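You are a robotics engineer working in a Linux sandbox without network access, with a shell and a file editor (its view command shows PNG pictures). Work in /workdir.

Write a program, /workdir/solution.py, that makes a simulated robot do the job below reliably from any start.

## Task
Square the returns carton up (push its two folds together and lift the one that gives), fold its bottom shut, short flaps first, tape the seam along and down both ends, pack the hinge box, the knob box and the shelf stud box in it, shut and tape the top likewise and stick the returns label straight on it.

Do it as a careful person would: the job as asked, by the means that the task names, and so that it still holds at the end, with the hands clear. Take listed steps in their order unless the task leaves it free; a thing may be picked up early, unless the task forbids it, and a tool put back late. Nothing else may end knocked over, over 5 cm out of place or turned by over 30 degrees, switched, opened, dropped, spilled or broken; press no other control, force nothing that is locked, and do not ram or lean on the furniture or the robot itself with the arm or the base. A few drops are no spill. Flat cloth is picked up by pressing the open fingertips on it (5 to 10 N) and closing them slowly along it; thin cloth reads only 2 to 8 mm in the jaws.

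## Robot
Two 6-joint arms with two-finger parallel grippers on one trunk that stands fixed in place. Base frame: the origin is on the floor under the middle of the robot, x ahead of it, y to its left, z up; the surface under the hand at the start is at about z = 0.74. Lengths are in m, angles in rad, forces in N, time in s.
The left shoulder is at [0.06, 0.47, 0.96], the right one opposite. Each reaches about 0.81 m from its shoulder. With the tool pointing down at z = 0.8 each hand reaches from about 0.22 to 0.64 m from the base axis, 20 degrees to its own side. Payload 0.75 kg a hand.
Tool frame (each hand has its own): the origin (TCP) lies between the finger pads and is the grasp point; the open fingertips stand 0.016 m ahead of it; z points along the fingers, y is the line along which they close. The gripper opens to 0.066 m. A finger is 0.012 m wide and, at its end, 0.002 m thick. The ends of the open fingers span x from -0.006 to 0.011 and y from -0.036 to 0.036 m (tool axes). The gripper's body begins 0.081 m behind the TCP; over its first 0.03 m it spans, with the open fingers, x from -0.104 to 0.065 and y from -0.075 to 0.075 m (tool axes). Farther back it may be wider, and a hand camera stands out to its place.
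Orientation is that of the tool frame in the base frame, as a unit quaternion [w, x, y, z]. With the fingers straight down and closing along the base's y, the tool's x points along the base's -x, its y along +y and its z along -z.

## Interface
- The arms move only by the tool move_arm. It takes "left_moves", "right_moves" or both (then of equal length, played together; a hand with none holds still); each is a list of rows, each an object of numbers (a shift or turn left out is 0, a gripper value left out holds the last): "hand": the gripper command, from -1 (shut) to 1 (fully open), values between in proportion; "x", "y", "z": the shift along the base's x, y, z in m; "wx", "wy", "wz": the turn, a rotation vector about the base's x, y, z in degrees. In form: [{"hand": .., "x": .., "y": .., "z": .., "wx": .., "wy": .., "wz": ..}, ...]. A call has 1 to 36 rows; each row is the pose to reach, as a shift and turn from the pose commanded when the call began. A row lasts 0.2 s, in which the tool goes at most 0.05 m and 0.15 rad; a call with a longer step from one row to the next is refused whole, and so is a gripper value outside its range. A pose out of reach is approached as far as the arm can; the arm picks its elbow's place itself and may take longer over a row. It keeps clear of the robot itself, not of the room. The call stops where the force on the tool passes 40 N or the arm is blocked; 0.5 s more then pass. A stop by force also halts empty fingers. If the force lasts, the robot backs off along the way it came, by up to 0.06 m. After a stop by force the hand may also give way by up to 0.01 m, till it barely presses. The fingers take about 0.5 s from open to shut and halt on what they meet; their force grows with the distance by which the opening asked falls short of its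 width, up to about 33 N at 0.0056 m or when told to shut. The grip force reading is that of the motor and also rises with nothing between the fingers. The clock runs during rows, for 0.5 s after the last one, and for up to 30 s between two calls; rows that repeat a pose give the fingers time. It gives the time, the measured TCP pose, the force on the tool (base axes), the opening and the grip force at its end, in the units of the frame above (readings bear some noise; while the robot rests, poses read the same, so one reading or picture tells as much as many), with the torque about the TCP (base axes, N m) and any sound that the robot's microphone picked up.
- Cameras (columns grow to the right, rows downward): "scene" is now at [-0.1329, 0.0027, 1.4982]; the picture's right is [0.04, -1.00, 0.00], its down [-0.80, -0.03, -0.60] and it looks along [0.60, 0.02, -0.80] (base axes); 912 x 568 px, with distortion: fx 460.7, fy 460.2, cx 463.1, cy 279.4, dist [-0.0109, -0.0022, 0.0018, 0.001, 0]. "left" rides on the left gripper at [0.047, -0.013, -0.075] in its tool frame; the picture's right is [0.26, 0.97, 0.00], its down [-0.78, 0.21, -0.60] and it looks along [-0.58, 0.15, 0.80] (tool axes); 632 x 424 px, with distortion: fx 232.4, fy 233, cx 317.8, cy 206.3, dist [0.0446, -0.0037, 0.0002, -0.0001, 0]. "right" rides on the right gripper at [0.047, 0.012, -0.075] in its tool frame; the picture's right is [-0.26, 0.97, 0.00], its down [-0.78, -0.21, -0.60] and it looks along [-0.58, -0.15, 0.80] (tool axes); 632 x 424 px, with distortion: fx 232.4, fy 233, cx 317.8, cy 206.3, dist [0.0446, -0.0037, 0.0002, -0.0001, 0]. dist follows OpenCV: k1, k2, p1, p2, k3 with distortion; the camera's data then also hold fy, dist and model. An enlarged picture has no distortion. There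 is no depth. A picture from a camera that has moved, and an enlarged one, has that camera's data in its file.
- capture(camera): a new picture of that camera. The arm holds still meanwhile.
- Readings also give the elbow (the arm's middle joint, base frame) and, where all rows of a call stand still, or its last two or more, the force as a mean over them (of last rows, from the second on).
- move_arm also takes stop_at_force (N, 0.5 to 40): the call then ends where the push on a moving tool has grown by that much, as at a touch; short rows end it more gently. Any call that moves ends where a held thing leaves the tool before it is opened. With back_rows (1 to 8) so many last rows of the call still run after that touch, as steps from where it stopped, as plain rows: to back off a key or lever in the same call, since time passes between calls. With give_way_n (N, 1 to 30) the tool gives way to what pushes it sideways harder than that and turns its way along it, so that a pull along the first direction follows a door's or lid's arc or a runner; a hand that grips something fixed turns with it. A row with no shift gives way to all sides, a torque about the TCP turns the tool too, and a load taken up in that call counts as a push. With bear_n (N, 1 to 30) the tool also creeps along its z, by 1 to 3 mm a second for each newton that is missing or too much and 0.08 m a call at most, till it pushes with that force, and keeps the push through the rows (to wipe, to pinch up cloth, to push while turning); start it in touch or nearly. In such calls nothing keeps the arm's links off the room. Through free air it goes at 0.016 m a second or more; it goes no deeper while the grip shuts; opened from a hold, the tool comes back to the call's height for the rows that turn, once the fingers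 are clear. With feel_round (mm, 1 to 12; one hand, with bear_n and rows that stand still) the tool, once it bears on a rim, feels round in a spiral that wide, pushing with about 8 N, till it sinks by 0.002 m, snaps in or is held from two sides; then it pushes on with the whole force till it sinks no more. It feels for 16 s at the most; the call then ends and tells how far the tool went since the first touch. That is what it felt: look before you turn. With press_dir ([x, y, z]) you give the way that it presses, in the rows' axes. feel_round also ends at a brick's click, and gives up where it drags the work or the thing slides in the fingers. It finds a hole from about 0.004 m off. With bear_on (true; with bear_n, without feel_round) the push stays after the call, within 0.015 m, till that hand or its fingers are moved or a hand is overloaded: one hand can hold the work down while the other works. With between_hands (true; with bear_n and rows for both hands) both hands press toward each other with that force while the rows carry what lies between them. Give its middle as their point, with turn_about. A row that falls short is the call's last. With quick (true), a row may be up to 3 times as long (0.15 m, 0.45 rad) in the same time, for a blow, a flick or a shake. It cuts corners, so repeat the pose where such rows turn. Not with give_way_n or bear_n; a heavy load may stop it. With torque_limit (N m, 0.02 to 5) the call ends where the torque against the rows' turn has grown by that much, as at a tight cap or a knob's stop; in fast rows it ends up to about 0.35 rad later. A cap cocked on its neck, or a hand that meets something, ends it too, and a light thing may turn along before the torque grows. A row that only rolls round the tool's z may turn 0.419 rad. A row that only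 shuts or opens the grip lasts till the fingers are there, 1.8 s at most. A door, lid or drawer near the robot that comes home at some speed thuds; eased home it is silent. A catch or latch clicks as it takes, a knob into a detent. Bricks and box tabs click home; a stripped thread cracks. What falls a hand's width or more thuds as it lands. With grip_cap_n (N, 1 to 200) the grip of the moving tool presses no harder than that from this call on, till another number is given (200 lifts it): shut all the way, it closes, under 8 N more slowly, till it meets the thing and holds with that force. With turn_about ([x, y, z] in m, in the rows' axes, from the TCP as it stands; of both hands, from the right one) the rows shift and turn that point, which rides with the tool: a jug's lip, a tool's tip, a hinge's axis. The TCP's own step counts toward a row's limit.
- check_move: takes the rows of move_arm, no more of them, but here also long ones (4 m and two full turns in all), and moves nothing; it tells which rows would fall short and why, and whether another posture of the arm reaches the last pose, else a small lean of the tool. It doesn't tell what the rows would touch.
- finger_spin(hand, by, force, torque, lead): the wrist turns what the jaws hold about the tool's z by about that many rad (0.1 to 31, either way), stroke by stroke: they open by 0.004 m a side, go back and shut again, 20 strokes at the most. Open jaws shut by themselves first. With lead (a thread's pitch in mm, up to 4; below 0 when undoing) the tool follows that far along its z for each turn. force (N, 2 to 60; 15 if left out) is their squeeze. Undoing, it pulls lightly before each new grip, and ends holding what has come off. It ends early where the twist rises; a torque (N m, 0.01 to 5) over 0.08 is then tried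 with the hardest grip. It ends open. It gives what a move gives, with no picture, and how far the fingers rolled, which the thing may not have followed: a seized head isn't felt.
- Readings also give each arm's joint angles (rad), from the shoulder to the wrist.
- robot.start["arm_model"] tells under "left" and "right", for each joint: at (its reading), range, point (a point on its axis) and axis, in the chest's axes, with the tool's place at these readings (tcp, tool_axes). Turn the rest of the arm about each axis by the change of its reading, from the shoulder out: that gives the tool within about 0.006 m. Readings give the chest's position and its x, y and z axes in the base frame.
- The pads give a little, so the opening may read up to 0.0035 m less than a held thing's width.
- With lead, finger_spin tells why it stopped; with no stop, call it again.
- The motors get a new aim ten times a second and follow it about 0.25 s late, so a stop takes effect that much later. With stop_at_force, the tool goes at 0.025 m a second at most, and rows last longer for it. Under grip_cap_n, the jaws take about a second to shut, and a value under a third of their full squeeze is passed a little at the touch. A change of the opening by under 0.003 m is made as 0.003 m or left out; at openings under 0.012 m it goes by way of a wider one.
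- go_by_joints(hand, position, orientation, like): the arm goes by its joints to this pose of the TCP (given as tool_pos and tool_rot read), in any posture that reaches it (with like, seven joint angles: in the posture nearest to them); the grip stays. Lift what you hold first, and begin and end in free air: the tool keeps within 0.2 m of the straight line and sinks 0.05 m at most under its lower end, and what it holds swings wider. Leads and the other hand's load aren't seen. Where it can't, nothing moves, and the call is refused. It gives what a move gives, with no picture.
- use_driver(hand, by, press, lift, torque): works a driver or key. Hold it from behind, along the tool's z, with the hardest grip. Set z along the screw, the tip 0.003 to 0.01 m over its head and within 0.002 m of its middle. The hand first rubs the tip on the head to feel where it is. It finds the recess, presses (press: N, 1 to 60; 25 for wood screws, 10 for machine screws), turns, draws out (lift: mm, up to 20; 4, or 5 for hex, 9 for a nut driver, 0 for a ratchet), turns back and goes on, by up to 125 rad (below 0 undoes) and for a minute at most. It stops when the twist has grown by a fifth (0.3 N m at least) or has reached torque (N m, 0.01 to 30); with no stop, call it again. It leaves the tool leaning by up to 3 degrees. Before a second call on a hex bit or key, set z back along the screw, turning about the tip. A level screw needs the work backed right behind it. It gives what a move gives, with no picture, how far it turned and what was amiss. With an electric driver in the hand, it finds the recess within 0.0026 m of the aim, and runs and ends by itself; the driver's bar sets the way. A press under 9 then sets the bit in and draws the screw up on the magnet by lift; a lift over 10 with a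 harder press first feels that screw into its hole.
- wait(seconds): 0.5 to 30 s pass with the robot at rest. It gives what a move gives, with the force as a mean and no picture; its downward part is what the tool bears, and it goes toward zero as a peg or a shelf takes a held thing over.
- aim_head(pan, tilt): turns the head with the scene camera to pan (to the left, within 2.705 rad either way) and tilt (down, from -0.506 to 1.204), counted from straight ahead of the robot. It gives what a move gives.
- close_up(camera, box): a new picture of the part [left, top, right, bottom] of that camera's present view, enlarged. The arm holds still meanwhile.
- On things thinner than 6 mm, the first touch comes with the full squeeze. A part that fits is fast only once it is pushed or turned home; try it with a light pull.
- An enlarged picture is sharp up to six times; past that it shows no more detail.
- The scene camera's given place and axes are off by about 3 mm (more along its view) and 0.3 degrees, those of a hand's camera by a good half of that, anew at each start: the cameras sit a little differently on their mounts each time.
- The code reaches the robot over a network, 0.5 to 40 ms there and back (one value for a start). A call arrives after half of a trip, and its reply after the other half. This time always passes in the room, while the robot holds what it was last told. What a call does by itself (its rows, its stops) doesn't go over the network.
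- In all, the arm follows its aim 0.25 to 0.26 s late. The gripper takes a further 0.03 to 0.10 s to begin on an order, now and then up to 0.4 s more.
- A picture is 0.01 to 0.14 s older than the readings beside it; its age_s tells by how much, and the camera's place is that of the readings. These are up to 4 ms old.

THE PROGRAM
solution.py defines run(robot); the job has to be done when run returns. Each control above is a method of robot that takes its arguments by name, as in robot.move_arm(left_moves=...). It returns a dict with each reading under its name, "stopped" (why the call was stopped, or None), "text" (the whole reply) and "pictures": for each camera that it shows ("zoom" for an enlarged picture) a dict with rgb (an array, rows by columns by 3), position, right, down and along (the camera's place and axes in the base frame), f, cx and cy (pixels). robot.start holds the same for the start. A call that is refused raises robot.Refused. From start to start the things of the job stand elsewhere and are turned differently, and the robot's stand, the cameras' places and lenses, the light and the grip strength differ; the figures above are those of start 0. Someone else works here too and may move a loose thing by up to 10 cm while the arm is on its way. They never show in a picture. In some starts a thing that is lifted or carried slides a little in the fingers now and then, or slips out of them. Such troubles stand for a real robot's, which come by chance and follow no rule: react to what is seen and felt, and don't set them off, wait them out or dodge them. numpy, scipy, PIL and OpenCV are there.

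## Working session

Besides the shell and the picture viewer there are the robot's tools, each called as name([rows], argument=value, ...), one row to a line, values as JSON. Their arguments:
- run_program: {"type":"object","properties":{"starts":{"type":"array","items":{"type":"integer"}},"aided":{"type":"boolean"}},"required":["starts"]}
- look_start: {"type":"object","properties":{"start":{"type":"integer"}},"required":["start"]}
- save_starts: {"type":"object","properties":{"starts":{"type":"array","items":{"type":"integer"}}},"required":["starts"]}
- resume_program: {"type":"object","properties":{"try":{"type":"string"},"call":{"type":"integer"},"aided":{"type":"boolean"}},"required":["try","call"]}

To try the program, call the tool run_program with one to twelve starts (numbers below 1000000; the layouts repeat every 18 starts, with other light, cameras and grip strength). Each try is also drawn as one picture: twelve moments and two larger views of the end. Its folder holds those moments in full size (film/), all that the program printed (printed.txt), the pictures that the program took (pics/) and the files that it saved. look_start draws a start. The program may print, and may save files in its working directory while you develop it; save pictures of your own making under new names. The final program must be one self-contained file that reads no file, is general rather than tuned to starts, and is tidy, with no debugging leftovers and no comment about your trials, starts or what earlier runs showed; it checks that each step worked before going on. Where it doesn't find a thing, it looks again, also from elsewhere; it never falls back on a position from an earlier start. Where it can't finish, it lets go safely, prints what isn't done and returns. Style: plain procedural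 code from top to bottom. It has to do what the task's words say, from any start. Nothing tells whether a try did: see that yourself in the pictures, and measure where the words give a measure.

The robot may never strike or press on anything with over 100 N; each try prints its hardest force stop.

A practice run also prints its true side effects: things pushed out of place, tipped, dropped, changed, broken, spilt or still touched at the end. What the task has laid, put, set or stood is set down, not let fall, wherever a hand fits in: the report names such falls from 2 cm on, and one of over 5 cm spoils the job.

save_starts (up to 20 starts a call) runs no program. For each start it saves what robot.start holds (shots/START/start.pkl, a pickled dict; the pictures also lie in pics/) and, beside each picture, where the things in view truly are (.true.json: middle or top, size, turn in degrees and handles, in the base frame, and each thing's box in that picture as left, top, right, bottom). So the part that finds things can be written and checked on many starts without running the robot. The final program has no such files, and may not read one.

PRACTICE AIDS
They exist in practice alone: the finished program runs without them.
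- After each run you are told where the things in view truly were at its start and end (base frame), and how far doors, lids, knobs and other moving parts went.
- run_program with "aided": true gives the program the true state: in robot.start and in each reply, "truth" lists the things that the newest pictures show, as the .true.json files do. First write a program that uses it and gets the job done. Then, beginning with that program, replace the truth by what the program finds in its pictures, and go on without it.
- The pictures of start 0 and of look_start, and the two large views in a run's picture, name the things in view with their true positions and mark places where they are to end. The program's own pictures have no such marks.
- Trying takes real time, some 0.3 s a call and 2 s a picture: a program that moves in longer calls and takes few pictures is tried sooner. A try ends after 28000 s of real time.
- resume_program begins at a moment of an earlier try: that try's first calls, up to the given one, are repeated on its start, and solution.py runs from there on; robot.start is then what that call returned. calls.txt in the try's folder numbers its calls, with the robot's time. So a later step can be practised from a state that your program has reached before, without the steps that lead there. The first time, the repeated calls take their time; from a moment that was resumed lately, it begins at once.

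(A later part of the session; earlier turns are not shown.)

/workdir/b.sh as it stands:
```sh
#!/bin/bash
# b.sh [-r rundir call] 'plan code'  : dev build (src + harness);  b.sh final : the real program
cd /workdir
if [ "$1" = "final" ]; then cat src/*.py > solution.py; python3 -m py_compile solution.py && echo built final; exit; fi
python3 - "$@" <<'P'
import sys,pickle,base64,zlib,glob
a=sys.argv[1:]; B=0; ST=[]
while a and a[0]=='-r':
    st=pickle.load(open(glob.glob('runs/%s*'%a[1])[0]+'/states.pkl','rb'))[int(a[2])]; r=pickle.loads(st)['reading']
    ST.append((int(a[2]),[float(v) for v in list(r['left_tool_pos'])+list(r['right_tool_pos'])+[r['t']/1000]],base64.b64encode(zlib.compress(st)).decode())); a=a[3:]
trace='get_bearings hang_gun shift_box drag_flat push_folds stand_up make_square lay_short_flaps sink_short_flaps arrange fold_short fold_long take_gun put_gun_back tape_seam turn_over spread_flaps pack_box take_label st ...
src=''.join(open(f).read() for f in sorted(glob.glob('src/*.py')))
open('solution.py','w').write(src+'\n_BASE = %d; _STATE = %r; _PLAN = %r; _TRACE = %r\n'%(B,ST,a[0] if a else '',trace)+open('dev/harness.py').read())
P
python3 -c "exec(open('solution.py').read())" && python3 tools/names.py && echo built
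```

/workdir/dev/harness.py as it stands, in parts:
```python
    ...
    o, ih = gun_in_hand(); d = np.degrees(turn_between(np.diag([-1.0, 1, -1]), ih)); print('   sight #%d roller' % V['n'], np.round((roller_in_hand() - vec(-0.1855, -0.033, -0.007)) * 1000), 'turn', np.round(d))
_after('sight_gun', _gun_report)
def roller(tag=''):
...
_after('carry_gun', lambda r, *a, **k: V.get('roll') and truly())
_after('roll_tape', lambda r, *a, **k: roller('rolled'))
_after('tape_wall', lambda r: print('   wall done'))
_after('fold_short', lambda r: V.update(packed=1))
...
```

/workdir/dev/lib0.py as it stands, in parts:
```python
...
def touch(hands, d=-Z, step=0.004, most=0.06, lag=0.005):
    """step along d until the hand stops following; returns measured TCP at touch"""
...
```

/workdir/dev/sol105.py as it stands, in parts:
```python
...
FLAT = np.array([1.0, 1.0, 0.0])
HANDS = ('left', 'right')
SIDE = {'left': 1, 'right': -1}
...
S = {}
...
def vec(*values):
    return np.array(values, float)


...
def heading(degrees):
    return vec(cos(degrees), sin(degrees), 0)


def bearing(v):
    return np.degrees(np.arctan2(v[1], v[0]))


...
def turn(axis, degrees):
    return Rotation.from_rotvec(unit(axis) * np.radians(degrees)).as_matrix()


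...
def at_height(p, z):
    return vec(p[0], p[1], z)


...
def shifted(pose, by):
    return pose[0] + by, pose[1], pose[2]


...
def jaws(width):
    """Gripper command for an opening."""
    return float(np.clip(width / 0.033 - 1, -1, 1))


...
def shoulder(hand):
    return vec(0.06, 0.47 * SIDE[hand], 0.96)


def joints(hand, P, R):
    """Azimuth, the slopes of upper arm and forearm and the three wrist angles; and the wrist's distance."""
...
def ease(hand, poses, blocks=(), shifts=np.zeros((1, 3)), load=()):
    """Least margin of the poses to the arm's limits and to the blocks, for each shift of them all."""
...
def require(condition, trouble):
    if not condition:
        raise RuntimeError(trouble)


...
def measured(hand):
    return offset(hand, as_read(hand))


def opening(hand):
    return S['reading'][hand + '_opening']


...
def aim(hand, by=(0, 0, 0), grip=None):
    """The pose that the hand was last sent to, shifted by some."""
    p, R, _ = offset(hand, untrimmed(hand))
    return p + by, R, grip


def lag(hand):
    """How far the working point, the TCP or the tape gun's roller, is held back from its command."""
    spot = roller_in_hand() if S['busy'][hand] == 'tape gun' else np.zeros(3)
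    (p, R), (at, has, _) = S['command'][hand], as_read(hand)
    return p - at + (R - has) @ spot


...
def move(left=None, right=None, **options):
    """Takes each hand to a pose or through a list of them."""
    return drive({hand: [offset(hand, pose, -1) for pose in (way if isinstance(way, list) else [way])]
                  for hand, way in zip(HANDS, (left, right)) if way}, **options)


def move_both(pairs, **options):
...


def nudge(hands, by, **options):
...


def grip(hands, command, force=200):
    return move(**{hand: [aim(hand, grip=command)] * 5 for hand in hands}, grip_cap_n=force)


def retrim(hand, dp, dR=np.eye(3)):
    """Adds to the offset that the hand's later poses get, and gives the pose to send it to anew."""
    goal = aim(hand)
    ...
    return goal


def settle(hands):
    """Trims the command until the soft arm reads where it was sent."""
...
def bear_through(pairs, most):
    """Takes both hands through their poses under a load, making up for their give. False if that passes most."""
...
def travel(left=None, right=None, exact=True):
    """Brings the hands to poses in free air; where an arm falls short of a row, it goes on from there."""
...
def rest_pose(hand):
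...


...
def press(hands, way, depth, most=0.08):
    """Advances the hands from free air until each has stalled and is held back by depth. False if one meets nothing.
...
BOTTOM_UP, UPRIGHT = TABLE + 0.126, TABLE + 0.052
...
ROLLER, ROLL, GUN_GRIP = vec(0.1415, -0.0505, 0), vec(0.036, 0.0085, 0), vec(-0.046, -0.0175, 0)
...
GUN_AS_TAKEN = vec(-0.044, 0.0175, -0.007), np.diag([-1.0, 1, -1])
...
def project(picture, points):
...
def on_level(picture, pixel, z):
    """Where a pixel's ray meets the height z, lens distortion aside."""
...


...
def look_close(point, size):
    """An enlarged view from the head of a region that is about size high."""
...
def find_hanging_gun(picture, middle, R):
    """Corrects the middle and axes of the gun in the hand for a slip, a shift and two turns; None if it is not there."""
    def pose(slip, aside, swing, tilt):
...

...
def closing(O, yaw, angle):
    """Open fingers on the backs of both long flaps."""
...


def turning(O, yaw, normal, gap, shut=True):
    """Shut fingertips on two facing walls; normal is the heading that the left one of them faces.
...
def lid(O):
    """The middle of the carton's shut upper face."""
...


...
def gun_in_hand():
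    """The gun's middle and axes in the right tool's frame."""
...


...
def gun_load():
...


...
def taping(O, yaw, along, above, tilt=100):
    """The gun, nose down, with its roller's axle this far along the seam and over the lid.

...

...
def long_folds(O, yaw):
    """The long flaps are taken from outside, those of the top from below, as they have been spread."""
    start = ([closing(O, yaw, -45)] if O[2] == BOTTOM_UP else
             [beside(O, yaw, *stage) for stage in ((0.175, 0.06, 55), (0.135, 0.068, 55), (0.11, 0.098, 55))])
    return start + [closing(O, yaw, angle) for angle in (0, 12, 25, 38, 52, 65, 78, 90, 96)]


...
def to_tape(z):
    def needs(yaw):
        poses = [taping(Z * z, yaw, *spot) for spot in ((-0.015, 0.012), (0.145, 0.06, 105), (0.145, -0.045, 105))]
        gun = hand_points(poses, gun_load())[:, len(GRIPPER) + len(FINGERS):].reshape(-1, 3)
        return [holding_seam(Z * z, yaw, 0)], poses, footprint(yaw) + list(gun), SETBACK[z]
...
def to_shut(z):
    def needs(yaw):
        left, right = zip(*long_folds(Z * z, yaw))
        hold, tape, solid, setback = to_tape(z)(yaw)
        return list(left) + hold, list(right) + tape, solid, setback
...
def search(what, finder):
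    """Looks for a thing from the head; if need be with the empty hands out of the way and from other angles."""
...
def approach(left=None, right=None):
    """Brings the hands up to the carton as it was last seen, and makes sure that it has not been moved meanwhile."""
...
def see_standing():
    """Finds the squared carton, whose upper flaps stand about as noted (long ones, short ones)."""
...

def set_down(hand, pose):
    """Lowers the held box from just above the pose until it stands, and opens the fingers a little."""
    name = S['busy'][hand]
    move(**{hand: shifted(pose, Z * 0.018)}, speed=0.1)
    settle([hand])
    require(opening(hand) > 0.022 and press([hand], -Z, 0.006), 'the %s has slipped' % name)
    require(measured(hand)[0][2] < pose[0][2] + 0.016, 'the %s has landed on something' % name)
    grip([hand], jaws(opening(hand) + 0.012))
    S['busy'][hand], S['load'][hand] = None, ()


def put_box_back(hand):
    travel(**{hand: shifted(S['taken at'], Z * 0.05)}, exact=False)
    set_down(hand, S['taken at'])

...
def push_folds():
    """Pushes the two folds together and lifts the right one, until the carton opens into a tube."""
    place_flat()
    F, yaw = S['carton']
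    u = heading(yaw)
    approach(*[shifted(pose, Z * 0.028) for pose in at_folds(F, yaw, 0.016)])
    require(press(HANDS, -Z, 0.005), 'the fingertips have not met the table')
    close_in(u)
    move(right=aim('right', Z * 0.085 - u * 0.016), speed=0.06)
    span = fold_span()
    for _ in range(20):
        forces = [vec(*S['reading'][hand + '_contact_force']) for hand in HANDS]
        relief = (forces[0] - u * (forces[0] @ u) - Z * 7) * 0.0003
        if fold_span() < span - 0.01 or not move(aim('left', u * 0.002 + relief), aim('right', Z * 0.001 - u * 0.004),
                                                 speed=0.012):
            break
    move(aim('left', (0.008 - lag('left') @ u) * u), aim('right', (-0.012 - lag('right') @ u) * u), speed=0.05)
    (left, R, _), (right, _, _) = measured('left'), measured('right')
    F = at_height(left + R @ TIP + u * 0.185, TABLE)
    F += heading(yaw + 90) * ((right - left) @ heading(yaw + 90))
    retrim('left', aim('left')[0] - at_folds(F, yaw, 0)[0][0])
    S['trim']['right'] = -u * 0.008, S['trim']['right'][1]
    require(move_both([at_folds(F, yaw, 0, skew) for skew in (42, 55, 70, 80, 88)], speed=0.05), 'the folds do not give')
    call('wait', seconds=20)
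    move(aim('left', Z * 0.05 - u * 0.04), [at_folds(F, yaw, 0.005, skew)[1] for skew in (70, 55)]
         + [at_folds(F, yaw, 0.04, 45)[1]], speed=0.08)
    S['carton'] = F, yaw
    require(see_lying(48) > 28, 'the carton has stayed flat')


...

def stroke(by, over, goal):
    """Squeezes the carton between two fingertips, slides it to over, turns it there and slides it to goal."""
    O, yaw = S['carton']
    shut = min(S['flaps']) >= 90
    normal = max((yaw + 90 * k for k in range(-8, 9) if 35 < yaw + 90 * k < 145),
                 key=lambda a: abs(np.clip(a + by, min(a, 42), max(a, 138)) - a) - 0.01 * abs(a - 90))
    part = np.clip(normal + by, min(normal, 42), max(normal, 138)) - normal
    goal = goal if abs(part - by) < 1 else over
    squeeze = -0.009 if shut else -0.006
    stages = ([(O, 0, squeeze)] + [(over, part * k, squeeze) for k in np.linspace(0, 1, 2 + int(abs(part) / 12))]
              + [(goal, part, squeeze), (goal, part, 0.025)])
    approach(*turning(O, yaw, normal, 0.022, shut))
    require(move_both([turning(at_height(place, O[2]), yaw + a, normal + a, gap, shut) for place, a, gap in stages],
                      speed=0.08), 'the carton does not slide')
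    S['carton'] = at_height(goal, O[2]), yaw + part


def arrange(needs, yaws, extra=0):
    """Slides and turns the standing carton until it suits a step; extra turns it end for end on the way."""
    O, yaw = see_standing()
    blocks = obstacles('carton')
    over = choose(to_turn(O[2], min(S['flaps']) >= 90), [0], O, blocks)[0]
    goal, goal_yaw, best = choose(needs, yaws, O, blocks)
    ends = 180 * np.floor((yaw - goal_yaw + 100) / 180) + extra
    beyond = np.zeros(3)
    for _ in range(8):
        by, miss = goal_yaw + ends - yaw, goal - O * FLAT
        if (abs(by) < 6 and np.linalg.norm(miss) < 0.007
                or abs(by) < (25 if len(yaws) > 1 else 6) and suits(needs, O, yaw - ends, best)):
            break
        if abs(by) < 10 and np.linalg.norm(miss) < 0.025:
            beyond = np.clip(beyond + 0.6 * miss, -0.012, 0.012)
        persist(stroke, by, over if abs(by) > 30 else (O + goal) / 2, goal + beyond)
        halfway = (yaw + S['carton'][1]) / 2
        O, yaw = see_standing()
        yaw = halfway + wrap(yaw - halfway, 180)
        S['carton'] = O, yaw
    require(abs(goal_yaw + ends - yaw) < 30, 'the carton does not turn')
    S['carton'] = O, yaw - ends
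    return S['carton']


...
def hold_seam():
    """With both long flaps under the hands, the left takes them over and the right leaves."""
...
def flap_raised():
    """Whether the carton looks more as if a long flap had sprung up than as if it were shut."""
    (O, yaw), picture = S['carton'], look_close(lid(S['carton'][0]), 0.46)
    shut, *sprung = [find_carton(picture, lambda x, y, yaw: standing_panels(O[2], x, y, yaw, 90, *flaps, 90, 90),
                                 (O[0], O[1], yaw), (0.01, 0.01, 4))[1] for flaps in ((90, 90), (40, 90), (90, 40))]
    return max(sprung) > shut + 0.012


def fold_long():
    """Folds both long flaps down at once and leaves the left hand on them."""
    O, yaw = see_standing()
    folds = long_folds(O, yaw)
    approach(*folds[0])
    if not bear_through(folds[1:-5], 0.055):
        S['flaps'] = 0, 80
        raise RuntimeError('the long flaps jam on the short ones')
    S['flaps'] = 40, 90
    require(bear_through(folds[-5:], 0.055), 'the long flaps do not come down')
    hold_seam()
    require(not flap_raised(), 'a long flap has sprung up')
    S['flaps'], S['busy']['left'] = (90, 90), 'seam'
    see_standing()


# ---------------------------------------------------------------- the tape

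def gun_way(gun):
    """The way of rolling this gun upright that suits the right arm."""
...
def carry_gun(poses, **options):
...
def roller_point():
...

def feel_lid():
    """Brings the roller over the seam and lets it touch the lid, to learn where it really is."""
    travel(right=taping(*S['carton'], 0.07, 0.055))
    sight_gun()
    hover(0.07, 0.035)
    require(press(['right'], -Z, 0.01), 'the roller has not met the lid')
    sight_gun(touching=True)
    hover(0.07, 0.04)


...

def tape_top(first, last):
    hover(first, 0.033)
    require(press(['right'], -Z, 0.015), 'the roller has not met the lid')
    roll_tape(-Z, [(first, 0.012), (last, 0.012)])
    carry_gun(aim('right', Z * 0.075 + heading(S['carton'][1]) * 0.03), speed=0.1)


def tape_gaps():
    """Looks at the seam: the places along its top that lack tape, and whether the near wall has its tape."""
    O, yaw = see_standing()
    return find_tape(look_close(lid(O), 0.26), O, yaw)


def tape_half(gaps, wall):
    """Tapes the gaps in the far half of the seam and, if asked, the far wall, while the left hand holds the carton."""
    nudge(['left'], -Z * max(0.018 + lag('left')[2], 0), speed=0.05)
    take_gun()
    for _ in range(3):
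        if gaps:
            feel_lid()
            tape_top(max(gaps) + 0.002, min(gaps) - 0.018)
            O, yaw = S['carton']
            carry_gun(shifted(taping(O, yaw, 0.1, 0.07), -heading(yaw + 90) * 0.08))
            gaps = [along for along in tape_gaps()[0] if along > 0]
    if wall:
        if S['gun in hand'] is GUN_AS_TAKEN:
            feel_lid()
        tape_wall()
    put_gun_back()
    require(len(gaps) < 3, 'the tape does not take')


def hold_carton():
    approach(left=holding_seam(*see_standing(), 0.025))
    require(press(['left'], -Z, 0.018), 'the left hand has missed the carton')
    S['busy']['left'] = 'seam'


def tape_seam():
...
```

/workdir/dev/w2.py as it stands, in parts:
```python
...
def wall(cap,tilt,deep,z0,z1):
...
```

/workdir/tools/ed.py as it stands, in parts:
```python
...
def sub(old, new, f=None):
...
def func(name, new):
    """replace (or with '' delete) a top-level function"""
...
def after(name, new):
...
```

```bash
cd /workdir && for r in 105_start2 105_start4 105_start5 099_start0; do echo == $r; f=$(ls runs/$r/log.txt runs/$r/printed.txt 2>/dev/null | head -1); python3 - $f <<'P'
import re,sys
out=[];last=None
for l in open(sys.argv[1]):
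    m=re.search(r'#(\d+) \[(.*?)\] lag\[(.*?)\] F\[(.*?)\] M(\S+) o(\S+) TRUE \[(.*?)\] t(\S+) sw(\S+) C\[(.*?)\]',l)
    if m:
        M=float(m[5]); t=[int(float(x)) for x in m[7].split()]; b=[int(x) for x in m[2].split()]
        if M<-0.25 and t[0]>100 and t[0]<160 and abs(t[1])<60: out.append('(n%d z%d/%d M%.2f o%s)'%(t[1],t[2],b[2],M,m[6]))
    elif 'wall done' in l: print('WALL',' '.join(out)); out=[]
    elif ' tape #' in l: print(l.strip())
P
done | cut -c1-330
```

```text
== 105_start2
tape #345 .......### near wall False
tape #389 ....###### near wall False
WALL 
tape #419 ....###### near wall False
tape #498 #.######## near wall True
WALL (n0 z-24/-22 M-0.34 o21.8) (n1 z-24/-17 M-0.45 o22.3) (n3 z-24/-13 M-0.45 o22.7) (n4 z-25/-11 M-0.52 o23.1) (n-1 z-36/-21 M-0.67 o23.1) (n0 z-45/-30 M-0.71 o23.1) (n0 z-46/-32 M-0.67 o23.1)
tape #526 ########## near wall True
tape #548 ########## near wall False
== 105_start4
== 105_start5
tape #360 .#......## near wall False
tape #396 .#..###### near wall False
WALL (n-7 z2/-12 M-0.30 o21.7) (n-7 z2/-11 M-0.45 o21.7) (n-18 z4/-8 M-0.34 o21.7)
tape #428 ....###### near wall False
tape #549 #.#.###### near wall False
== 099_start0
tape #280 ..#.###### near wall False
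WALL (n-7 z-13/-13 M-0.45 o21.6) (n-16 z-14/-12 M-0.63 o21.6) (n-18 z-15/-11 M-0.73 o22.2) (n-16 z-18/-14 M-0.61 o22.2) (n-13 z-24/-19 M-0.65 o22.4) (n-15 z-33/-28 M-0.74 o22.4) (n-14 z-38/-34 M-0.74 o22.4)
tape #309 ....###### near wall False
tape #381 #.##.##### near wall False
WALL (n-4 z-17/-15 M-0.41 o21.6) (n-13 z-15/-12 M-0.62 o21.8) (n-12 z-17/-10 M-0.73 o22.4) (n-9 z-20/-14 M-0.62 o22.4) (n-10 z-29/-22 M-0.71 o22.4) (n-13 z-31/-25 M-0.67 o22.4) (n-13 z-40/-33 M-0.71 o22.4)
tape #411 ########## near wall False
WALL (n0 z-13/-13 M-0.27 o21.6) (n0 z-14/-12 M-0.63 o21.6) (n0 z-16/-16 M-0.64 o21.6) (n2 z-23/-22 M-0.64 o21.8) (n0 z-32/-31 M-0.70 o21.8) (n0 z-35/-34 M-0.69 o21.8)
tape #536 ########## near wall True
tape #554 ########## near wall True
tape #782 ....###### near wall False
WALL (n-4 z-14/-12 M-0.52 o21.6) (n-5 z-13/-10 M-0.70 o22.0) (n-3 z-14/-10 M-0.60 o21.8) (n0 z-20/-17 M-0.71 o22.0) (n1 z-32/-29 M-0.67 o22.0) (n-1 z-38/-34 M-0.68 o22.0)
tape #811 ....###### near wall False
tape #887 #.######## near wall True
WALL (n-6 z-20/-18 M-0.58 o21.6) (n-5 z-17/-13 M-0.75 o22.2) (n1 z-17/-13 M-0.58 o22.0) (n2 z-22/-18 M-0.67 o22.0) (n2 z-34/-30 M-0.77 o22.2) (n2 z-39/-35 M-0.73 o22.2)
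tape #913 ########## near wall True
tape #930 ########## near wall True
```

```bash
cd /workdir && python3 tools/ed.py find_hanging_gun find_tape gun_parts fit; sed -n 1,20p src/b_vision.py; ls runs | tail -22 | tr '\n' ' '
```

```text
def find_hanging_gun(picture, middle, R):
    """Corrects the middle and axes of the gun in the hand for a slip, a shift and two turns; None if it is not there."""
    def pose(slip, aside, swing, tilt):
        swung = R @ turn(Y, swing) @ turn(Z, tilt)
        return middle + R @ (GUN_GRIP + X * slip + Z * aside) - swung @ GUN_GRIP, swung

    placed = lambda part: lambda *values: [pose(*values)[0] + part @ pose(*values)[1].T]
    layers = []
    for colour, part in (('blue', gun_parts()['handle']), ('orange', gun_parts()['tape'])):
        near = morph(draw(picture, placed(part)(0, 0, 0, 0)), cv2.MORPH_DILATE, 15)
        found = [mask for mask in patches(morph(picture[colour], cv2.MORPH_OPEN, 3), 8) if near[mask].mean() > 0.3]
        if not found:
            return None
        layers.append((np.any(found, axis=0), picture['dark'], placed(part)))
    values, match = fit(picture, layers, [(0, 0, swing, 0) for swing in (0, -20, -10, 10, 20)], (0.01, 0.005, 4, 3),
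                        vec(0.005, 0, 0, 0.004))
    return pose(*values) if match > 0.5 else None

def find_tape(picture, O, yaw):
    """The places along the seam that are seen to be bare, and whether tape runs down the near wall."""
    u, n = heading(yaw), heading(yaw + 90)

    def bare(point, run):
        points = np.array([[point + run * a + n * b for a in (-0.004, 0, 0.004)] for b in np.linspace(-0.018, 0.018, 10)])
        tape, card = (sample(picture, mask, points).sum() for mask in (picture['orange'], picture['card'] & ~picture['orange']))
        return card > max(tape, 4)

    gaps = [along for along in np.linspace(-0.099, 0.099, 10) if bare(lid(O) + u * along, u)]
    return gaps, not any(bare(lid(O) - u * HALF_LONG - Z * down, Z) for down in (0.016, 0.037))

def gun_parts():
    roll = drum(ROLL, 0.054, 0.05)
    return {'roll': roll, 'roller': drum(ROLLER, 0.012, 2 * GUN_HALF), 'tape': np.vstack([roll, drum(ROLLER, 0.012, 0.05)]),
            'hub': drum(ROLL, 0.037, 0), 'handle': cuboid(vec(-0.0915, -0.0175, 0), np.eye(3), vec(0.123, 0.018, 0.034))}

def fit(picture, layers, guesses, steps, stiffness=0.0):
    """Fits shapes to masks. A layer is (mask, pixels that tell nothing, parts as a function of the values).

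    Gives the best values and how well shapes and masks then overlap, from 0 to 1. A value that strays by its
    step from the first guess costs its stiffness, as a share of the masks' area.
    """
    weights = [np.where(mask, 1, np.where(hidden, 0, -1)).astype(np.float32) for mask, hidden, _ in layers]
    area = max(sum(mask.sum() for mask, _, _ in layers), 1)
    steps, first = vec(*steps), vec(*guesses[0])

    def cost(values):
        cover = 0
        for weight, (_, _, parts) in zip(weights, layers):
            canvas = draw(picture, parts(*values))
            x, y, w, h = cv2.boundingRect(canvas)
            cover += np.sum(weight[y:y + h, x:x + w] * canvas[y:y + h, x:x + w])
        return np.sum(stiffness * ((values - first) / steps) ** 2) - cover / area

    values = min((vec(*guess) for guess in guesses), key=cost)
    for scale in (1, -0.5, 0.25):
        simplex = np.vstack([values, values + np.diag(steps * scale)])
        values = minimize(cost, values, method='Nelder-Mead',
                          options=dict(initial_simplex=simplex, maxfev=40 * len(values), fatol=2e-4, xatol=1e3)).x
    drawn = [draw(picture, parts(*values)) > 0 for _, _, parts in layers]
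    both = sum((shape & mask).sum() for shape, (mask, _, _) in zip(drawn, layers))
    either = sum((np.where(hidden, False, shape) | mask).sum() for shape, (mask, hidden, _) in zip(drawn, layers))
    return values, both / max(either, 1)



# -------------------------------------------------------------- the things

BOXES = {'hinge box': ('green', 0.1, 0.052, 0.038), 'knob box': ('yellow', 0.08, 0.045, 0.038),
         'shelf stud box': ('red', 0.065, 0.042, 0.028)}
# Where each goes in the carton, along its seam and over its floor, so that the short flaps can swing past them.
PACKING = (('hinge box', 0.028, 0), ('knob box', -0.034, 0), ('shelf stud box', 0.003, 0.038))
LABEL_LONG, LABEL_WIDE, LABEL_HEIGHT = 0.114, 0.076, TABLE + 0.075

# The carton: half its outer length and width, its flaps, and the height of its middle either way up.
HALF_LONG, HALF_WIDE, FLAP = 0.1135, 0.0785, 0.075
BOTTOM_UP, UPRIGHT = TABLE + 0.126, TABLE + 0.052

# The tape gun in its own axes: toward the nose, toward the top of the roll, along the roll's axle.
ROLLER, ROLL, GUN_GRIP = vec(0.1415, -0.0505, 0), vec(0.036, 0.0085, 0), vec(-0.046, -0.0175, 0)
GUN_END, GUN_HALF, GUN_SAG = vec(-0.13, -0.0175, 0), 0.029, 0.015
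GUN_AS_TAKEN = vec(-0.044, 0.0175, -0.007), np.diag([-1.0, 1, -1])
NOSE = ROLLER + vec(0, -0.01, -GUN_HALF)

097_start0 098_start0 099_start0 099_start1 099_start2 099_start4 100_start1 100_start2 100_start4 101_start2 101_start4 102_start2 103_start2 104_start2 105_start1 105_start2 105_start3 105_start4 105_start5 105_start6 106_start1 107_start5 
```

```bash
cd /workdir && grep -n -B12 ValueError runs/105_start4/log.txt | cut -c1-150 | tail -16; grep MARK runs/105_start4/log.txt | cut -c1-60 | tr '\n' ';' | sed 's/MARK //g; s/ O\[[^;]*;/;/g'; python3 tools/ed.py find_carton
```

```text
109-    #510 [ 54  -2 -18] lag[-11   5  -8] F[7 5 6] M0.75 o25.9 TRUE [17.  3. 10.] t120 sw0 C[-5. -8.] -2
110-   rolled #510 roller [ 54.  -2. -18.] lag [-11.   5.  -8.] F[7. 5. 6.] o26
111-    #511 [67 -3 32] lag[ 6  6 17] F[-5 -6 -5] M0.05 o21.8 TRUE [67. 14. 31.] t104 sw0 C[-5. -8.] -2
112-    #512 [109 -76  61] lag[-7  2 26] F[ 7  5 -4] M-0.05 o21.8 TRUE [113. -42.  58.] t104 sw5 C[-5. -8.] -2
113-    travel(**{hand: rest_pose(hand) for hand in hands}, exact=False)
114-    ~~~~~~^^^^^^^^^^^^^^^^^^^^^^^^^^^^^^^^^^^^^^^^^^^^^^^^^^^^^^^^^^
115-  File "solution.py", line 413, in travel
116-    if drive({hand: route(hand, offset(hand, goal, -1)) for hand, goal in goals.items()}, 0.24, 42):
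117-       ~~~~~^^^^^^^^^^^^^^^^^^^^^^^^^^^^^^^^^^^^^^^^^^^^^^^^^^^^^^^^^^^^^^^^^^^^^^^^^^^^^^^^^^^^^^^
118-  File "solution.py", line 280, in drive
119-    for i in range(max(map(len, ways.values()))):
120-                   ~~~^^^^^^^^^^^^^^^^^^^^^^^^^
121:ValueError: max() iterable argument is empty
56 get_bearings t=57 real=67  ;84 shift_box t=94 real=98  ;107 shift_box t=125 real=126  ;136 shift_box t=161 real=160  ;167 shift_box t=198 real=193  ;197 shift_box t=234 real=226  ;223 shift_box t=267 real=262  ;250 shift_box t=300 real=294  ;274 shift_box t=332 real=320  ;292 drag_flat t=350 real=338;305 drag_flat t=360 real=349;322 drag_flat t=372 real=364;339 drag_flat t=384 real=376;357 drag_flat t=397 real=389;390 push_folds t=449 real=445;401 stand_up t=474 real=464  ;416 make_square t=513 real=510  ;424 lay_short_flaps t=531 real=528;425 arrange t=531 real=530;433 sink_short_flaps t=563 real=570;445 arrange t=583 real=590;464 fold_long t=600 real=620;474 take_gun t=617 real=640 w90.7 bb=90 bt=-4 fb=14 ft=;514 error t=650 real=699;def find_carton(picture, parts, guess, steps, stiffness=0.0):
    """Fits the carton to the card in view; the first values are x, y and yaw."""
    card = patches(morph(picture['card'], cv2.MORPH_OPEN, 3), 6)
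    near = morph(draw(picture, parts(*guess)), cv2.MORPH_DILATE, 9)
    card = [mask for i, mask in enumerate(card) if i == 0 or near[mask].mean() > 0.7]
    if not card:
        return vec(*guess), 0
    card = np.any(card, axis=0)
    shift = on_level(picture, middle_of(card), 0.83) - on_level(picture, middle_of(near), 0.83) if near.any() else 0 * X
    guesses = [guess] + [(guess[0] + shift[0] * k, guess[1] + shift[1] * k, guess[2] + yaw, *guess[3:])
                         for yaw in sorted(range(-75, 91, 15), key=abs) for k in (0.5, 1)]
    beside = picture['wood'] | picture['white'] & ~hull(card)
    return fit(picture, [(card, ~beside, parts)], guesses, steps, stiffness)
```

```bash
cd /workdir && cat > /tmp/r.py <<'P'
import glob
exec(''.join(open(f).read() for f in sorted(glob.glob('src/*.py'))))
S['gun in hand']=GUN_AS_TAKEN
for x,y,yaw in ((0.43,-0.04,-20),(0.47,-0.048,-17),(0.43,-0.03,-15),(0.41,-0.06,-20),(0.40,-0.1,-10)):
  for z in (BOTTOM_UP,UPRIGHT):
    print(x,y,yaw,[round(float(joints('right',*taping(vec(x,y,z),yaw,*s)[:2])[1]),3) for s in ((0.145,0.04,105),(0.145,-0.03,105),(0.1,0.012))], np.round(joints('right',*taping(vec(x,y,z),yaw,0.145,-0.03,105)[:2])[0],2))
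P
python3 /tmp/r.py; for r in 105_start2 105_start5 099_start0; do grep -oE '\] lag\[.*M\S+' runs/$r/*.txt | python3 -c "
import sys,re,numpy as np
print(np.histogram([float(re.search(r'M(\S+)',l)[1]) for l in sys.stdin],[-2,-.3,-.15,-.08,.08,.15,.3,2])[0])"; done
```

```text
0.43 -0.04 -20 [0.57, 0.553, 0.52] [0.32 0.97 1.81 1.76 0.92 1.53]
0.43 -0.04 -20 [0.552, 0.544, 0.503] [0.32 1.07 1.98 1.88 0.96 1.33]
0.47 -0.048 -17 [0.618, 0.603, 0.565] [0.29 1.3  1.51 1.53 0.98 1.91]
0.47 -0.048 -17 [0.602, 0.595, 0.55] [0.29 1.33 1.72 1.67 0.99 1.65]
0.43 -0.03 -15 [0.597, 0.581, 0.545] [0.35 1.11 1.69 1.65 0.96 1.69]
0.43 -0.03 -15 [0.58, 0.572, 0.529] [0.35 1.19 1.86 1.77 0.99 1.48]
0.41 -0.06 -20 [0.546, 0.528, 0.495] [0.3  0.87 1.9  1.81 0.96 1.43]
0.41 -0.06 -20 [0.527, 0.519, 0.477] [0.3  0.98 2.07 1.92 1.01 1.24]
0.4 -0.1 -10 [0.573, 0.556, 0.515] [0.26 0.98 1.8  1.68 1.15 1.58]
0.4 -0.1 -10 [0.555, 0.547, 0.498] [0.26 1.08 1.97 1.75 1.17 1.4 ]
[14  1  1 28  5  4 15]
[10  1  1 22  1  4 34]
[31  4  2 42  6  7 36]
```

```bash
cd /workdir && cp -r src dev/src_107 && PYTHONPATH=tools python3 - <<'P'
from ed import *
func('press', '''def press(ways, depth, most=0.08, stuck=0.02):
    """Advances each hand along its way until it has stalled and is held back by depth. False if one meets nothing.

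    An arm at rest may stick for the first part of its command, so that much is not taken for a touch.
    """
    held, step = {hand: -stuck for hand in ways}, max(depth / 2, 0.004)
    for _ in range(int(most / step) + 1):
        steps = {hand: np.clip(depth - held[hand], 0.003, step) for hand in ways
                 if held[hand] < depth - 0.001 and force(hand) @ ways[hand] > -22}
        if not steps:
            return True
        before = {hand: lag(hand) @ ways[hand] for hand in steps}
        if not move(**{hand: aim(hand, ways[hand] * steps[hand]) for hand in steps}, speed=0.05):
            break
        for hand in steps:
            grown = lag(hand) @ ways[hand] - before[hand]
            held[hand] = held[hand] + grown if grown > steps[hand] * 0.45 or held[hand] > 0.006 else 0
    return False


def press_down(hands, depth, most=0.08):
    return press({hand: -Z for hand in hands}, depth, most)
''')
after('opening', '''def force(hand):
    return vec(*S['reading'][hand + '_contact_force'])
''')
sub("def grip(hands, command, force=200):", "def grip(hands, command, squeeze=200):")
sub("grip_cap_n=force)", "grip_cap_n=squeeze)")
import re,glob
for f in glob.glob('src/*.py'):
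    s=open(f).read(); s2=re.sub(r"\bpress\(((?:\[[^\]]*\])|HANDS|list\(ways\)), -Z, ", r"press_down(\1, ", s)
    if s2!=s: open(f,'w').write(s2)
sub("""        forces = [vec(*S['reading'][hand + '_contact_force']) for hand in HANDS]
        relief = (forces[0] - u * (forces[0] @ u) - Z * 7) * 0.0003
""","""        relief = (force('left') - u * (force('left') @ u) - Z * 7) * 0.0003
""")
sub("""    travel(**{hand: rest_pose(hand) for hand in hands}, exact=False)""","""    if hands:
        travel(**{hand: rest_pose(hand) for hand in hands}, exact=False)""")
func('set_down', '''def set_down(hand, pose):
    """Lowers the held box from just above the pose until it stands, and opens the fingers a little."""
    name = S['busy'][hand]
    move(**{hand: shifted(pose, Z * 0.016)}, speed=0.1)
    settle([hand])
    for _ in range(12):
        if measured(hand)[0][2] < pose[0][2] - 0.005 or force(hand)[2] > 8:
            break
        nudge([hand], -Z * 0.004, speed=0.05)
    require(opening(hand) > 0.022, 'the %s has slipped' % name)
    require(measured(hand)[0][2] < pose[0][2] + 0.014, 'the %s has landed on something' % name)
    grip([hand], jaws(opening(hand) + 0.012))
    S['busy'][hand], S['load'][hand] = None, ()
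''')
sub("""    return start + [closing(O, yaw, angle) for angle in (0, 12, 25, 38, 52, 65, 78, 90, 96)]""",
"""    return start + [closing(O, yaw, angle) for angle in (*range(0, 65, 4), 70, 78, 90, 96)]""")
sub("""        left, right = zip(*long_folds(Z * z, yaw))""","""        left, right = zip(*long_folds(Z * z, yaw)[::2])""")
sub("((-0.015, 0.012), (0.145, 0.06, 105), (0.145, -0.045, 105))","((-0.015, 0.012), (0.155, 0.05, 105), (0.155, -0.045, 105))")
func('fold_long', '''def fold_long():
    """Folds both long flaps down at once and leaves the left hand on them.

    While the flaps are still steep the carton slides to midway between the hands, so it is taken to be there.
    """
    O, yaw = see_standing()
    folds, n = long_folds(O, yaw), heading(yaw + 90)
    approach(*folds[0])
    if not bear_through(folds[1:-13], 0.055):
        S['flaps'] = 0, 80
        raise RuntimeError('the long flaps jam on the short ones')
    O = O + n * np.mean([(measured(hand)[0] - O) @ n for hand in HANDS])
    S['carton'], S['flaps'] = (O, yaw), (40, 90)
    require(bear_through(long_folds(O, yaw)[-13:], 0.055), 'the long flaps do not come down')
    hold_seam()
    require(not flap_raised(), 'a long flap has sprung up')
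    S['flaps'], S['busy']['left'] = (90, 90), 'seam'
    see_standing()
''')
sub("for flaps in ((90, 90), (40, 90), (90, 40))]","for flaps in ((90, 90), (40, 90), (90, 40), (15, 90), (90, 15))]")
func('stroke', '''def stroke(by, over, goal):
    """Squeezes the carton between two fingertips, slides it to over, turns it there and slides it to goal."""
    O, yaw = S['carton']
    shut = min(S['flaps']) >= 90
    normal = max((yaw + 90 * k for k in range(-8, 9) if 35 < yaw + 90 * k < 145),
                 key=lambda a: abs(np.clip(a + by, min(a, 42), max(a, 138)) - a) - 0.01 * abs(a - 90))
    part = np.clip(normal + by, min(normal, 42), max(normal, 138)) - normal
    goal = at_height(goal if abs(part - by) < 1 else over, O[2])
    stage = lambda place, turned, gap: turning(at_height(place, O[2]), yaw + turned, normal + turned, gap, shut)
    approach(*stage(O, 0, 0.022))
    move_both([stage(O, 0, 0.007)], speed=0.08)
    require(press({hand: -heading(normal) * SIDE[hand] for hand in HANDS}, 0.006 if shut else 0.003, 0.04, 0.004),
            'the fingertips have missed the carton')
    gap = (aim('left')[0] - aim('right')[0] - np.subtract(*[pose[0] for pose in stage(O, 0, 0)])) @ heading(normal) / 2
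    require(move_both([stage(over, part * k, gap) for k in np.linspace(0, 1, 2 + int(abs(part) / 12))]
                      + [stage(goal, part, gap)], speed=0.08), 'the carton does not slide')
    for _ in range(2):
        miss = np.mean([pose[0] - measured(hand)[0] for hand, pose in zip(HANDS, stage(goal, part, gap))], axis=0) * FLAT
        if np.linalg.norm(miss) > 0.004:
            move(*[retrim(hand, miss) for hand in HANDS], speed=0.08)
    move_both([stage(goal, part, 0.025)], speed=0.08)
    S['carton'] = goal, yaw + part
''')
sub("""    beyond = np.zeros(3)
""","")
sub("""        if abs(by) < 10 and np.linalg.norm(miss) < 0.025:
            beyond = np.clip(beyond + 0.6 * miss, -0.012, 0.012)
""","")
sub("goal + beyond)","goal)")
# tape
func('sight_gun', '''def twist():
    """The torque that the roller's load puts on the grip: above zero on the lid, below zero on the far wall."""
    return S['reading']['right_ft_torque'] @ heading(S['carton'][1] + 90)


def sight_gun(touching=False):
    """Measures from the head how far aside the gun hangs in the hand; with the roller on the lid, also where it is."""
    p, R, _ = measured('right')
    offset, in_hand = gun_in_hand()
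    picture, n = look_close(p + R @ offset, 0.36), heading(S['carton'][1] + 90)
    found = find_hanging_gun(picture, p + R @ offset, R @ in_hand)
    require(found, 'the tape gun is not in the hand')
    seen, hangs = found
    level = lid(S['carton'][0])[2] + 0.012 if touching else roller_point()[2]
    shift = on_level(picture, project(picture, seen), level) - roller_point()
    roller = roller_point() + n * (shift @ n) + Z * shift[2]
    S['gun in hand'] = R.T @ (roller - hangs @ ROLLER - p), R.T @ hangs
    S['load']['right'] = gun_load()
''')
sub('''    """Corrects the middle and axes of the gun in the hand for a slip, a shift and two turns; None if it is not there."""''',
    '''    """Where the roller of the gun in the hand is, and the gun's axes as it has swung; None if it is not there."""''')
sub("""    return pose(*values) if match > 0.5 else None""","""    middle, swung = pose(*values)
    return (middle + swung @ ROLLER, R @ turn(Y, values[2])) if match > 0.5 else None""")
func('hover','')
func('feel_lid', '''def land_roller():
    """Presses the roller on the far half of the seam, and learns from that where it really is."""
    travel(right=taping(*S['carton'], 0.07, 0.055))
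    sight_gun()
    carry_gun(taping(*S['carton'], 0.07, 0.035), speed=0.1)
    settle(['right'])
    for _ in range(18):
        if twist() > ROLLING_TWIST - 0.1:
            return sight_gun(touching=True)
        carry_gun(aim('right', -Z * np.clip(0.02 * (ROLLING_TWIST - twist()), 0.003, 0.006)), speed=0.05)
    raise RuntimeError('the roller has not met the lid')
''')
func('roll_tape','')
func('tape_top','')
func('tape_wall', '''def tape_top(first, last):
    """Rolls along the seam to first and back to last, with an even push, and steers the roller as it goes."""
    O, yaw = S['carton']
    u, n = heading(yaw), heading(yaw + 90)
    land_roller()
    for along in (first, last):
        for _ in range(20):
            miss, lacking = lid(O) + u * along - roller_point(), ROLLING_TWIST - twist()
            if abs(miss @ u) < 0.004 and abs(miss @ n) < 0.007 and lacking < 0.12 or miss[2] > 0.015:
                break
            require(np.linalg.norm(lag('right') * FLAT) < 0.05, 'the roller sticks')
            carry_gun(aim('right', -Z * np.clip(0.015 * lacking, -0.004, 0.004) + n * 0.6 * (miss @ n)
                          + u * np.clip(miss @ u, -0.012, 0.012)), speed=0.05)
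    carry_gun(aim('right', Z * 0.075), speed=0.1)


def tape_wall():
    """Presses the roller on the far wall, as hard as the grip can bear, and rolls it up over the edge.

    The arm gives most across its own length, so the push is aimed that way lest the roller drift aside.
    """
    O, yaw = S['carton']
    u, n = heading(yaw), heading(yaw + 90)
    land_roller()
    carry_gun([taping(O, yaw, *spot) for spot in ((0.07, 0.045), (0.146, 0.04, 105), (0.146, -0.034, 105))], speed=0.1)
    settle(['right'])
    soft = heading(bearing(roller_point() - shoulder('right')) + 90)
    push = -(soft * (soft @ u) + 0.2 * u) / ((soft @ u) ** 2 + 0.2)
    rising = False
    for _ in range(26):
        miss, lacking = lid(O) - Z * 0.034 - roller_point(), WALL_TWIST + twist()
        rising = rising or lacking < 0.05 or miss @ u > -0.112
        if miss[2] < -0.032 or rising and lacking > 0.4:
            break
        step = (-u * 0.005 if twist() > -0.12 else push * np.clip(0.02 * lacking, -0.002, 0.005)) + n * 0.4 * (miss @ n)
        carry_gun(aim('right', step + Z * (0.006 if rising else 0.5 * miss[2])), speed=0.05)
    carry_gun([taping(O, yaw, *spot) for spot in ((0.146, 0.01, 105), (0.146, 0.05, 105), (0.08, 0.08, 95))], speed=0.1)
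''')
sub("""            feel_lid()
            tape_top(""","""            tape_top(""")
sub("""    if wall:
        if S['gun in hand'] is GUN_AS_TAKEN:
            feel_lid()
        tape_wall()""","""    if wall and ease('right', [taping(*S['carton'], 0.146, 0.04, 105)])[0] > 0:
        tape_wall()""")
sub("NOSE = ROLLER", "ROLLING_TWIST, WALL_TWIST = 0.52, 0.68\nNOSE = ROLLER")
P
sed -i "s/^_after('roll_tape'.*$//" dev/harness.py
./b.sh -r 105_start5 249 -r 105_start4 445 -r 105_start2 258 'V["verbose"]=2; fold_long(); V["verbose"]=0; V["roll"]=1; V["keep"]=1; tape_seam()'
```

```text
built
```

resume_program(try="105_start5", call=249, aided=true)

```text
start 5: the program ran to its end; ended at 694 s after 325 calls; force stops 0; side effects: rt carton right is still touched; rt carton left is still touched; picture: runs/108_start5/film.png
truly, at the start (base frame, m): hinge box middle [0.448, 0.242, 0.759], turned 179.0 degrees; returns carton inside top [0.463, -0.145, 0.818], turned -100.0 degrees; knob box middle [0.351, 0.072, 0.759], turned 33.0 degrees; shelf stud box middle [0.526, 0.04, 0.754], turned 158.0 degrees; returns label middle [0.585, 0.174, 0.815], turned -97.0 degrees; returns carton left bottom flap middle [0.429, -0.103, 0.748], turned to 0.0 degrees (shut 90.0, open 0.0); returns carton front bottom flap middle [0.419, -0.137, 0.742], turned to 0.0 degrees (shut 90.0, open 0.0); returns carton back bottom flap middle [0.394, -0.285, 0.751], turned to 0.0 degrees (shut 90.0, open 0.0); returns carton left wall middle [0.513, -0.118, 0.748], turned to 2.0 degrees (shut 90.0, open 0.0); returns carton right bottom flap middle [0.392, -0.32, 0.744], turned to -0.0 degrees (shut 90.0, open 0.0); returns carton back wall middle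 [0.482, -0.3, 0.751], turned to 178.0 degrees (shut 90.0, open 0.0); returns carton left top flap middle [0.596, -0.132, 0.748], turned to 0.0 degrees (shut 90.0, open 0.0); returns carton front top flap middle [0.594, -0.167, 0.742], turned to 0.0 degrees (shut 90.0, open 0.0); returns carton back top flap middle [0.569, -0.315, 0.751], turned to 0.0 degrees (shut 90.0, open 0.0)
truly, at the end (base frame, m): returns carton middle [0.403, -0.064, 0.87], turned -78.0 degrees; hinge box middle [0.441, 0.31, 0.759], turned 28.0 degrees; returns carton inside top [0.479, -0.05, 0.915], turned -78.0 degrees; knob box middle [0.343, 0.372, 0.759], turned -150.0 degrees; shelf stud box middle [0.589, 0.331, 0.754], turned 90.0 degrees; returns label middle [0.585, 0.174, 0.815], turned -97.0 degrees; returns carton right wall middle [0.501, -0.155, 0.866], turned to 91.6 degrees (shut 90.0, open 0.0); returns carton left wall middle [0.455, 0.063, 0.874], turned to 91.6 degrees (shut 90.0, open 0.0); returns carton left bottom flap middle [0.464, 0.025, 0.919], turned to 90.5 degrees (shut 90.0, open 0.0); returns carton right bottom flap middle [0.493, -0.12, 0.913], turned to 91.6 degrees (shut 90.0, open 0.0); returns carton right top flap middle [0.5, -0.153, 0.781], turned to -0.9 degrees (shut 90.0, open 0.0); returns carton left top flap middle [0.454, 0.067, 0.79], turned to -1.1 degrees (shut 90.0, open 0.0); returns carton back bottom flap middle [0.516, -0.038, 0.921], turned to 90.2 degrees (shut 90.0, open 0.0); returns carton front bottom flap middle [0.441, -0.058, 0.921], turned to 90.3 degrees (shut 90.0, open 0.0); returns carton back wall middle [0.553, -0.028, 0.87], turned to 88.4 degrees (shut 90.0, open 0.0); returns carton back top flap middle [0.551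, -0.025, 0.782], turned to 1.3 degrees (shut 90.0, open 0.0)
truly, parts that move: returns carton left bottom flap turns from 90 (shut) to 0 (open) degrees: 0 at the start, 0 to 92.5 on the way, 90.5 at the end; returns carton front bottom flap turns from 90 (shut) to 0 (open) degrees: 0 at the start, -0.9 to 90.4 on the way, 90.3 at the end; returns carton back bottom flap turns from 90 (shut) to 0 (open) degrees: 0 at the start, -0.3 to 90.5 on the way, 90.2 at the end; returns carton left wall turns from 90 (shut) to 0 (open) degrees: 2 at the start, 2 to 91.8 on the way, 91.6 at the end; returns carton right bottom flap turns from 90 (shut) to 0 (open) degrees: -0 at the start, -0 to 92.5 on the way, 91.6 at the end; returns carton back wall turns from 90 (shut) to 0 (open) degrees: 178 at the start, 88.2 to 178 on the way, 88.4 at the end; returns carton left top flap turns from 90 (shut) to 0 (open) degrees: 0 at the start, -1.3 to 0 on the way, -1.1 at the end; returns carton front top flap turns from 90 (shut) to 0 (open) degrees: 0 at the start, -1.4 to 1.4 on the way, 1.3 at the end
Trying again, because I cannot find the carton
Trying again, because the fingertips have missed the carton
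Trying again, because the carton has been moved
    raise RuntimeError(trouble)
RuntimeError: the fingertips have missed the carton
```

```bash
cd /workdir; f=runs/$(ls runs | tail -1)/log.txt; sed -n '1,/fold_long/p' $f | sed 's/  */ /g; s/ o66//g; s/th87.. //; s/lb=9. rb=9. //' | cut -c1-150
```

```text
 carton #250 [ 0.414 -0.055] -19.7 [17. -7. 88. 90.] m0.85 err [2. 4.] 1.3 
 C[ 0 -5 0] -1 #252 l[0.44 0.086 0.971] lag[ 1 5 11] F[ 6 -2 -1] r[ 0.341 -0.182 0.967] lag[-3 0 -2] F[3 1 0]
 C[ 0 -5 0] -1 #253 l[0.439 0.088 0.969] lag[ 1 4 10] F[ 5 -3 0] r[ 0.342 -0.182 0.966] lag[-3 0 -2] F[3 2 0]
 C[ 0 -5 0] -1 #255 l[0.423 0.049 0.985] lag[ 1 -2 12] F[-1 2 -1] r[ 0.351 -0.143 0.982] lag[3 6 0] F[-2 -4 0]
 C[-1 -5 1] -0 #256 l[0.423 0.042 0.991] lag[-1 -3 6] F[-3 3 0] r[ 0.36 -0.135 0.983] lag[1 6 1] F[-3 -4 0]
 C[-1 -3 0] -0 bb=4 fb=5 #257 l[0.425 0.039 0.989] lag[-5 -7 4] F[-3 6 0] r[ 0.361 -0.13 0.982] lag[1 8 2] F[-2 -6 -2]
 C[-1 -3 0] -0 bb=8 fb=8 #258 l[0.425 0.035 0.986] lag[-11 -11 3] F[-2 6 1] r[ 0.364 -0.126 0.983] lag[1 9 2] F[-4 -7 0]
 C[-1 -2 0] -0 bb=12 fb=14 #259 l[0.425 0.032 0.984] lag[-16 -15 1] F[2 5 2] r[ 0.366 -0.121 0.983] lag[-1 10 1] F[-4 -8 1]
 C[ 0 -2 0] -0 bb=18 fb=18 #260 l[0.421 0.027 0.984] lag[-20 -17 -1] F[4 5 4] r[ 0.366 -0.117 0.981] lag[-1 10 2] F[-4 -9 3]
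 C[ 0 -2 0] -0 bb=26 fb=23 #261 l[0.417 0.019 0.982] lag[-21 -16 -4] F[4 5 4] r[ 0.368 -0.113 0.979] lag[-1 10 1] F[-4 -8 2]
 C[ 0 -2 0] -0 bb=31 fb=28 #262 l[0.416 0.015 0.979] lag[-23 -16 -5] F[4 4 4] r[ 0.37 -0.108 0.978] lag[-2 9 1] F[-3 -8 3]
 C[-1 -2 0] -0 bb=36 fb=32 #263 l[0.414 0.012 0.977] lag[-24 -16 -6] F[6 4 5] o65 r[ 0.371 -0.104 0.976] lag[-3 9 0] F[-5 -8 3]
 C[-1 -2 1] -0 bb=39 fb=35 #264 l[0.413 0.01 0.975] lag[-26 -18 -7] F[6 4 6] o65 r[ 0.371 -0.101 0.974] lag[-2 9 0] F[-4 -8 3]
 C[-2 -1 0] 1 bb=46 fb=39 #265 l[0.411 0.006 0.971] lag[-27 -19 -5] F[5 6 5] o65 r[ 0.373 -0.098 0.972] lag[-2 10 1] F[ -5 -10 3]
 C[-2 0 0] 1 bb=52 fb=44 #266 l[0.409 0.003 0.967] lag[-27 -21 -2] F[1 8 3] o65 r[ 0.374 -0.094 0.97 ] lag[-2 10 1] F[ -6 -10 3]
 C[-3 6 0] 2 bb=62 bt=4 fb=47 #267 l[ 0.398 -0.007 0.966] lag[-18 -15 -1] F[-1 8 4] r[ 0.376 -0.088 0.968] lag[-3 8 1] F[-4 -9 3]
 C[-2 7 0] 2 bb=65 bt=4 fb=47 #268 l[ 0.397 -0.011 0.965] lag[-12 -11 -1] F[-3 7 1] r[ 0.377 -0.087 0.968] lag[-3 9 -1] F[-3 -8 4]
 C[-3 9 0] 2 bb=67 bt=6 fb=52 #269 l[ 0.397 -0.012 0.963] lag[-7 -9 0] F[-3 7 2] r[ 0.378 -0.083 0.966] lag[-3 8 -2] F[-3 -8 4]
 C[-2 9 0] 2 bb=68 bt=6 fb=55 #270 l[ 0.398 -0.015 0.962] lag[-4 -7 -2] F[-4 7 3] r[ 0.379 -0.081 0.964] lag[-3 8 -3] F[-3 -7 6]
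 C[-2 10 0] 2 bb=70 bt=6 fb=60 #271 l[ 0.399 -0.016 0.96 ] lag[-2 -5 -2] F[-5 6 3] r[ 0.38 -0.078 0.96 ] lag[-3 8 -3] F[-4 -7 5]
 C[-3 11 0] 2 bb=74 bt=7 fb=66 #272 l[ 0.399 -0.017 0.955] lag[-1 -6 -2] F[-4 4 4] r[ 0.381 -0.075 0.956] lag[-3 8 -4] F[-3 -6 5]
 C[-3 11 0] 2 bb=80 bt=7 fb=73 #273 l[ 0.4 -0.02 0.949] lag[-1 -5 -1] F[-4 6 4] r[ 0.381 -0.073 0.951] lag[-3 8 -4] F[-3 -6 6]
 C[-3 11 0] 2 bb=82 bt=7 fb=84 #274 l[ 0.4 -0.024 0.944] lag[-1 -2 -7] F[0 1 4] r[ 0.381 -0.067 0.943] lag[-2 3 -9] F[-2 -3 7]
 C[-3 11 0] 2 bb=86 bt=7 fb=88 #275 l[ 0.4 -0.025 0.938] lag[ -1 2 -11] F[ 2 -4 5] r[ 0.381 -0.065 0.94 ] lag[ -1 -3 -14] F[0 0 5]
 C[ 2 11 0] -0 th91.8 bb=64 fb=90 #276 l[ 0.349 -0.043 0.95 ] lag[-1 -4 1] F[-3 4 2] o33 r[ 0.426 -0.083 0.937] lag[ 1 -1 -11] F[-3 -1 9]
 C[ 2 11 0] -0 th91.8 bb=77 fb=90 #277 l[ 0.348 -0.05 0.934] lag[ 1 3 -18] F[-1 2 11] o33 r[ 0.426 -0.083 0.937] lag[ 1 -1 -11] F[-2 -1 9]
 C[ 2 11 0] -0 th91.6 bb=77 fb=90 #278 l[ 0.348 -0.05 0.934] lag[ 0 3 -18] F[-1 2 12] o33 r[ 0.394 -0.187 0.984] lag[-3 -1 2] F[ 3 1 -1]
 raised flap False th91.6 bb=77 fb=90 
 carton #280 [ 0.419 -0.039] -19.4 [] m0.84 err [-2. 6.] 0.6 th91.6 bb=77 fb=90 
MARK 280 fold_long t=390 real=30 O[ 0.42 -0.045 0.866] y-20.0 t[-0. -0. -1.] th91.6 bb=77 fb=90 
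```

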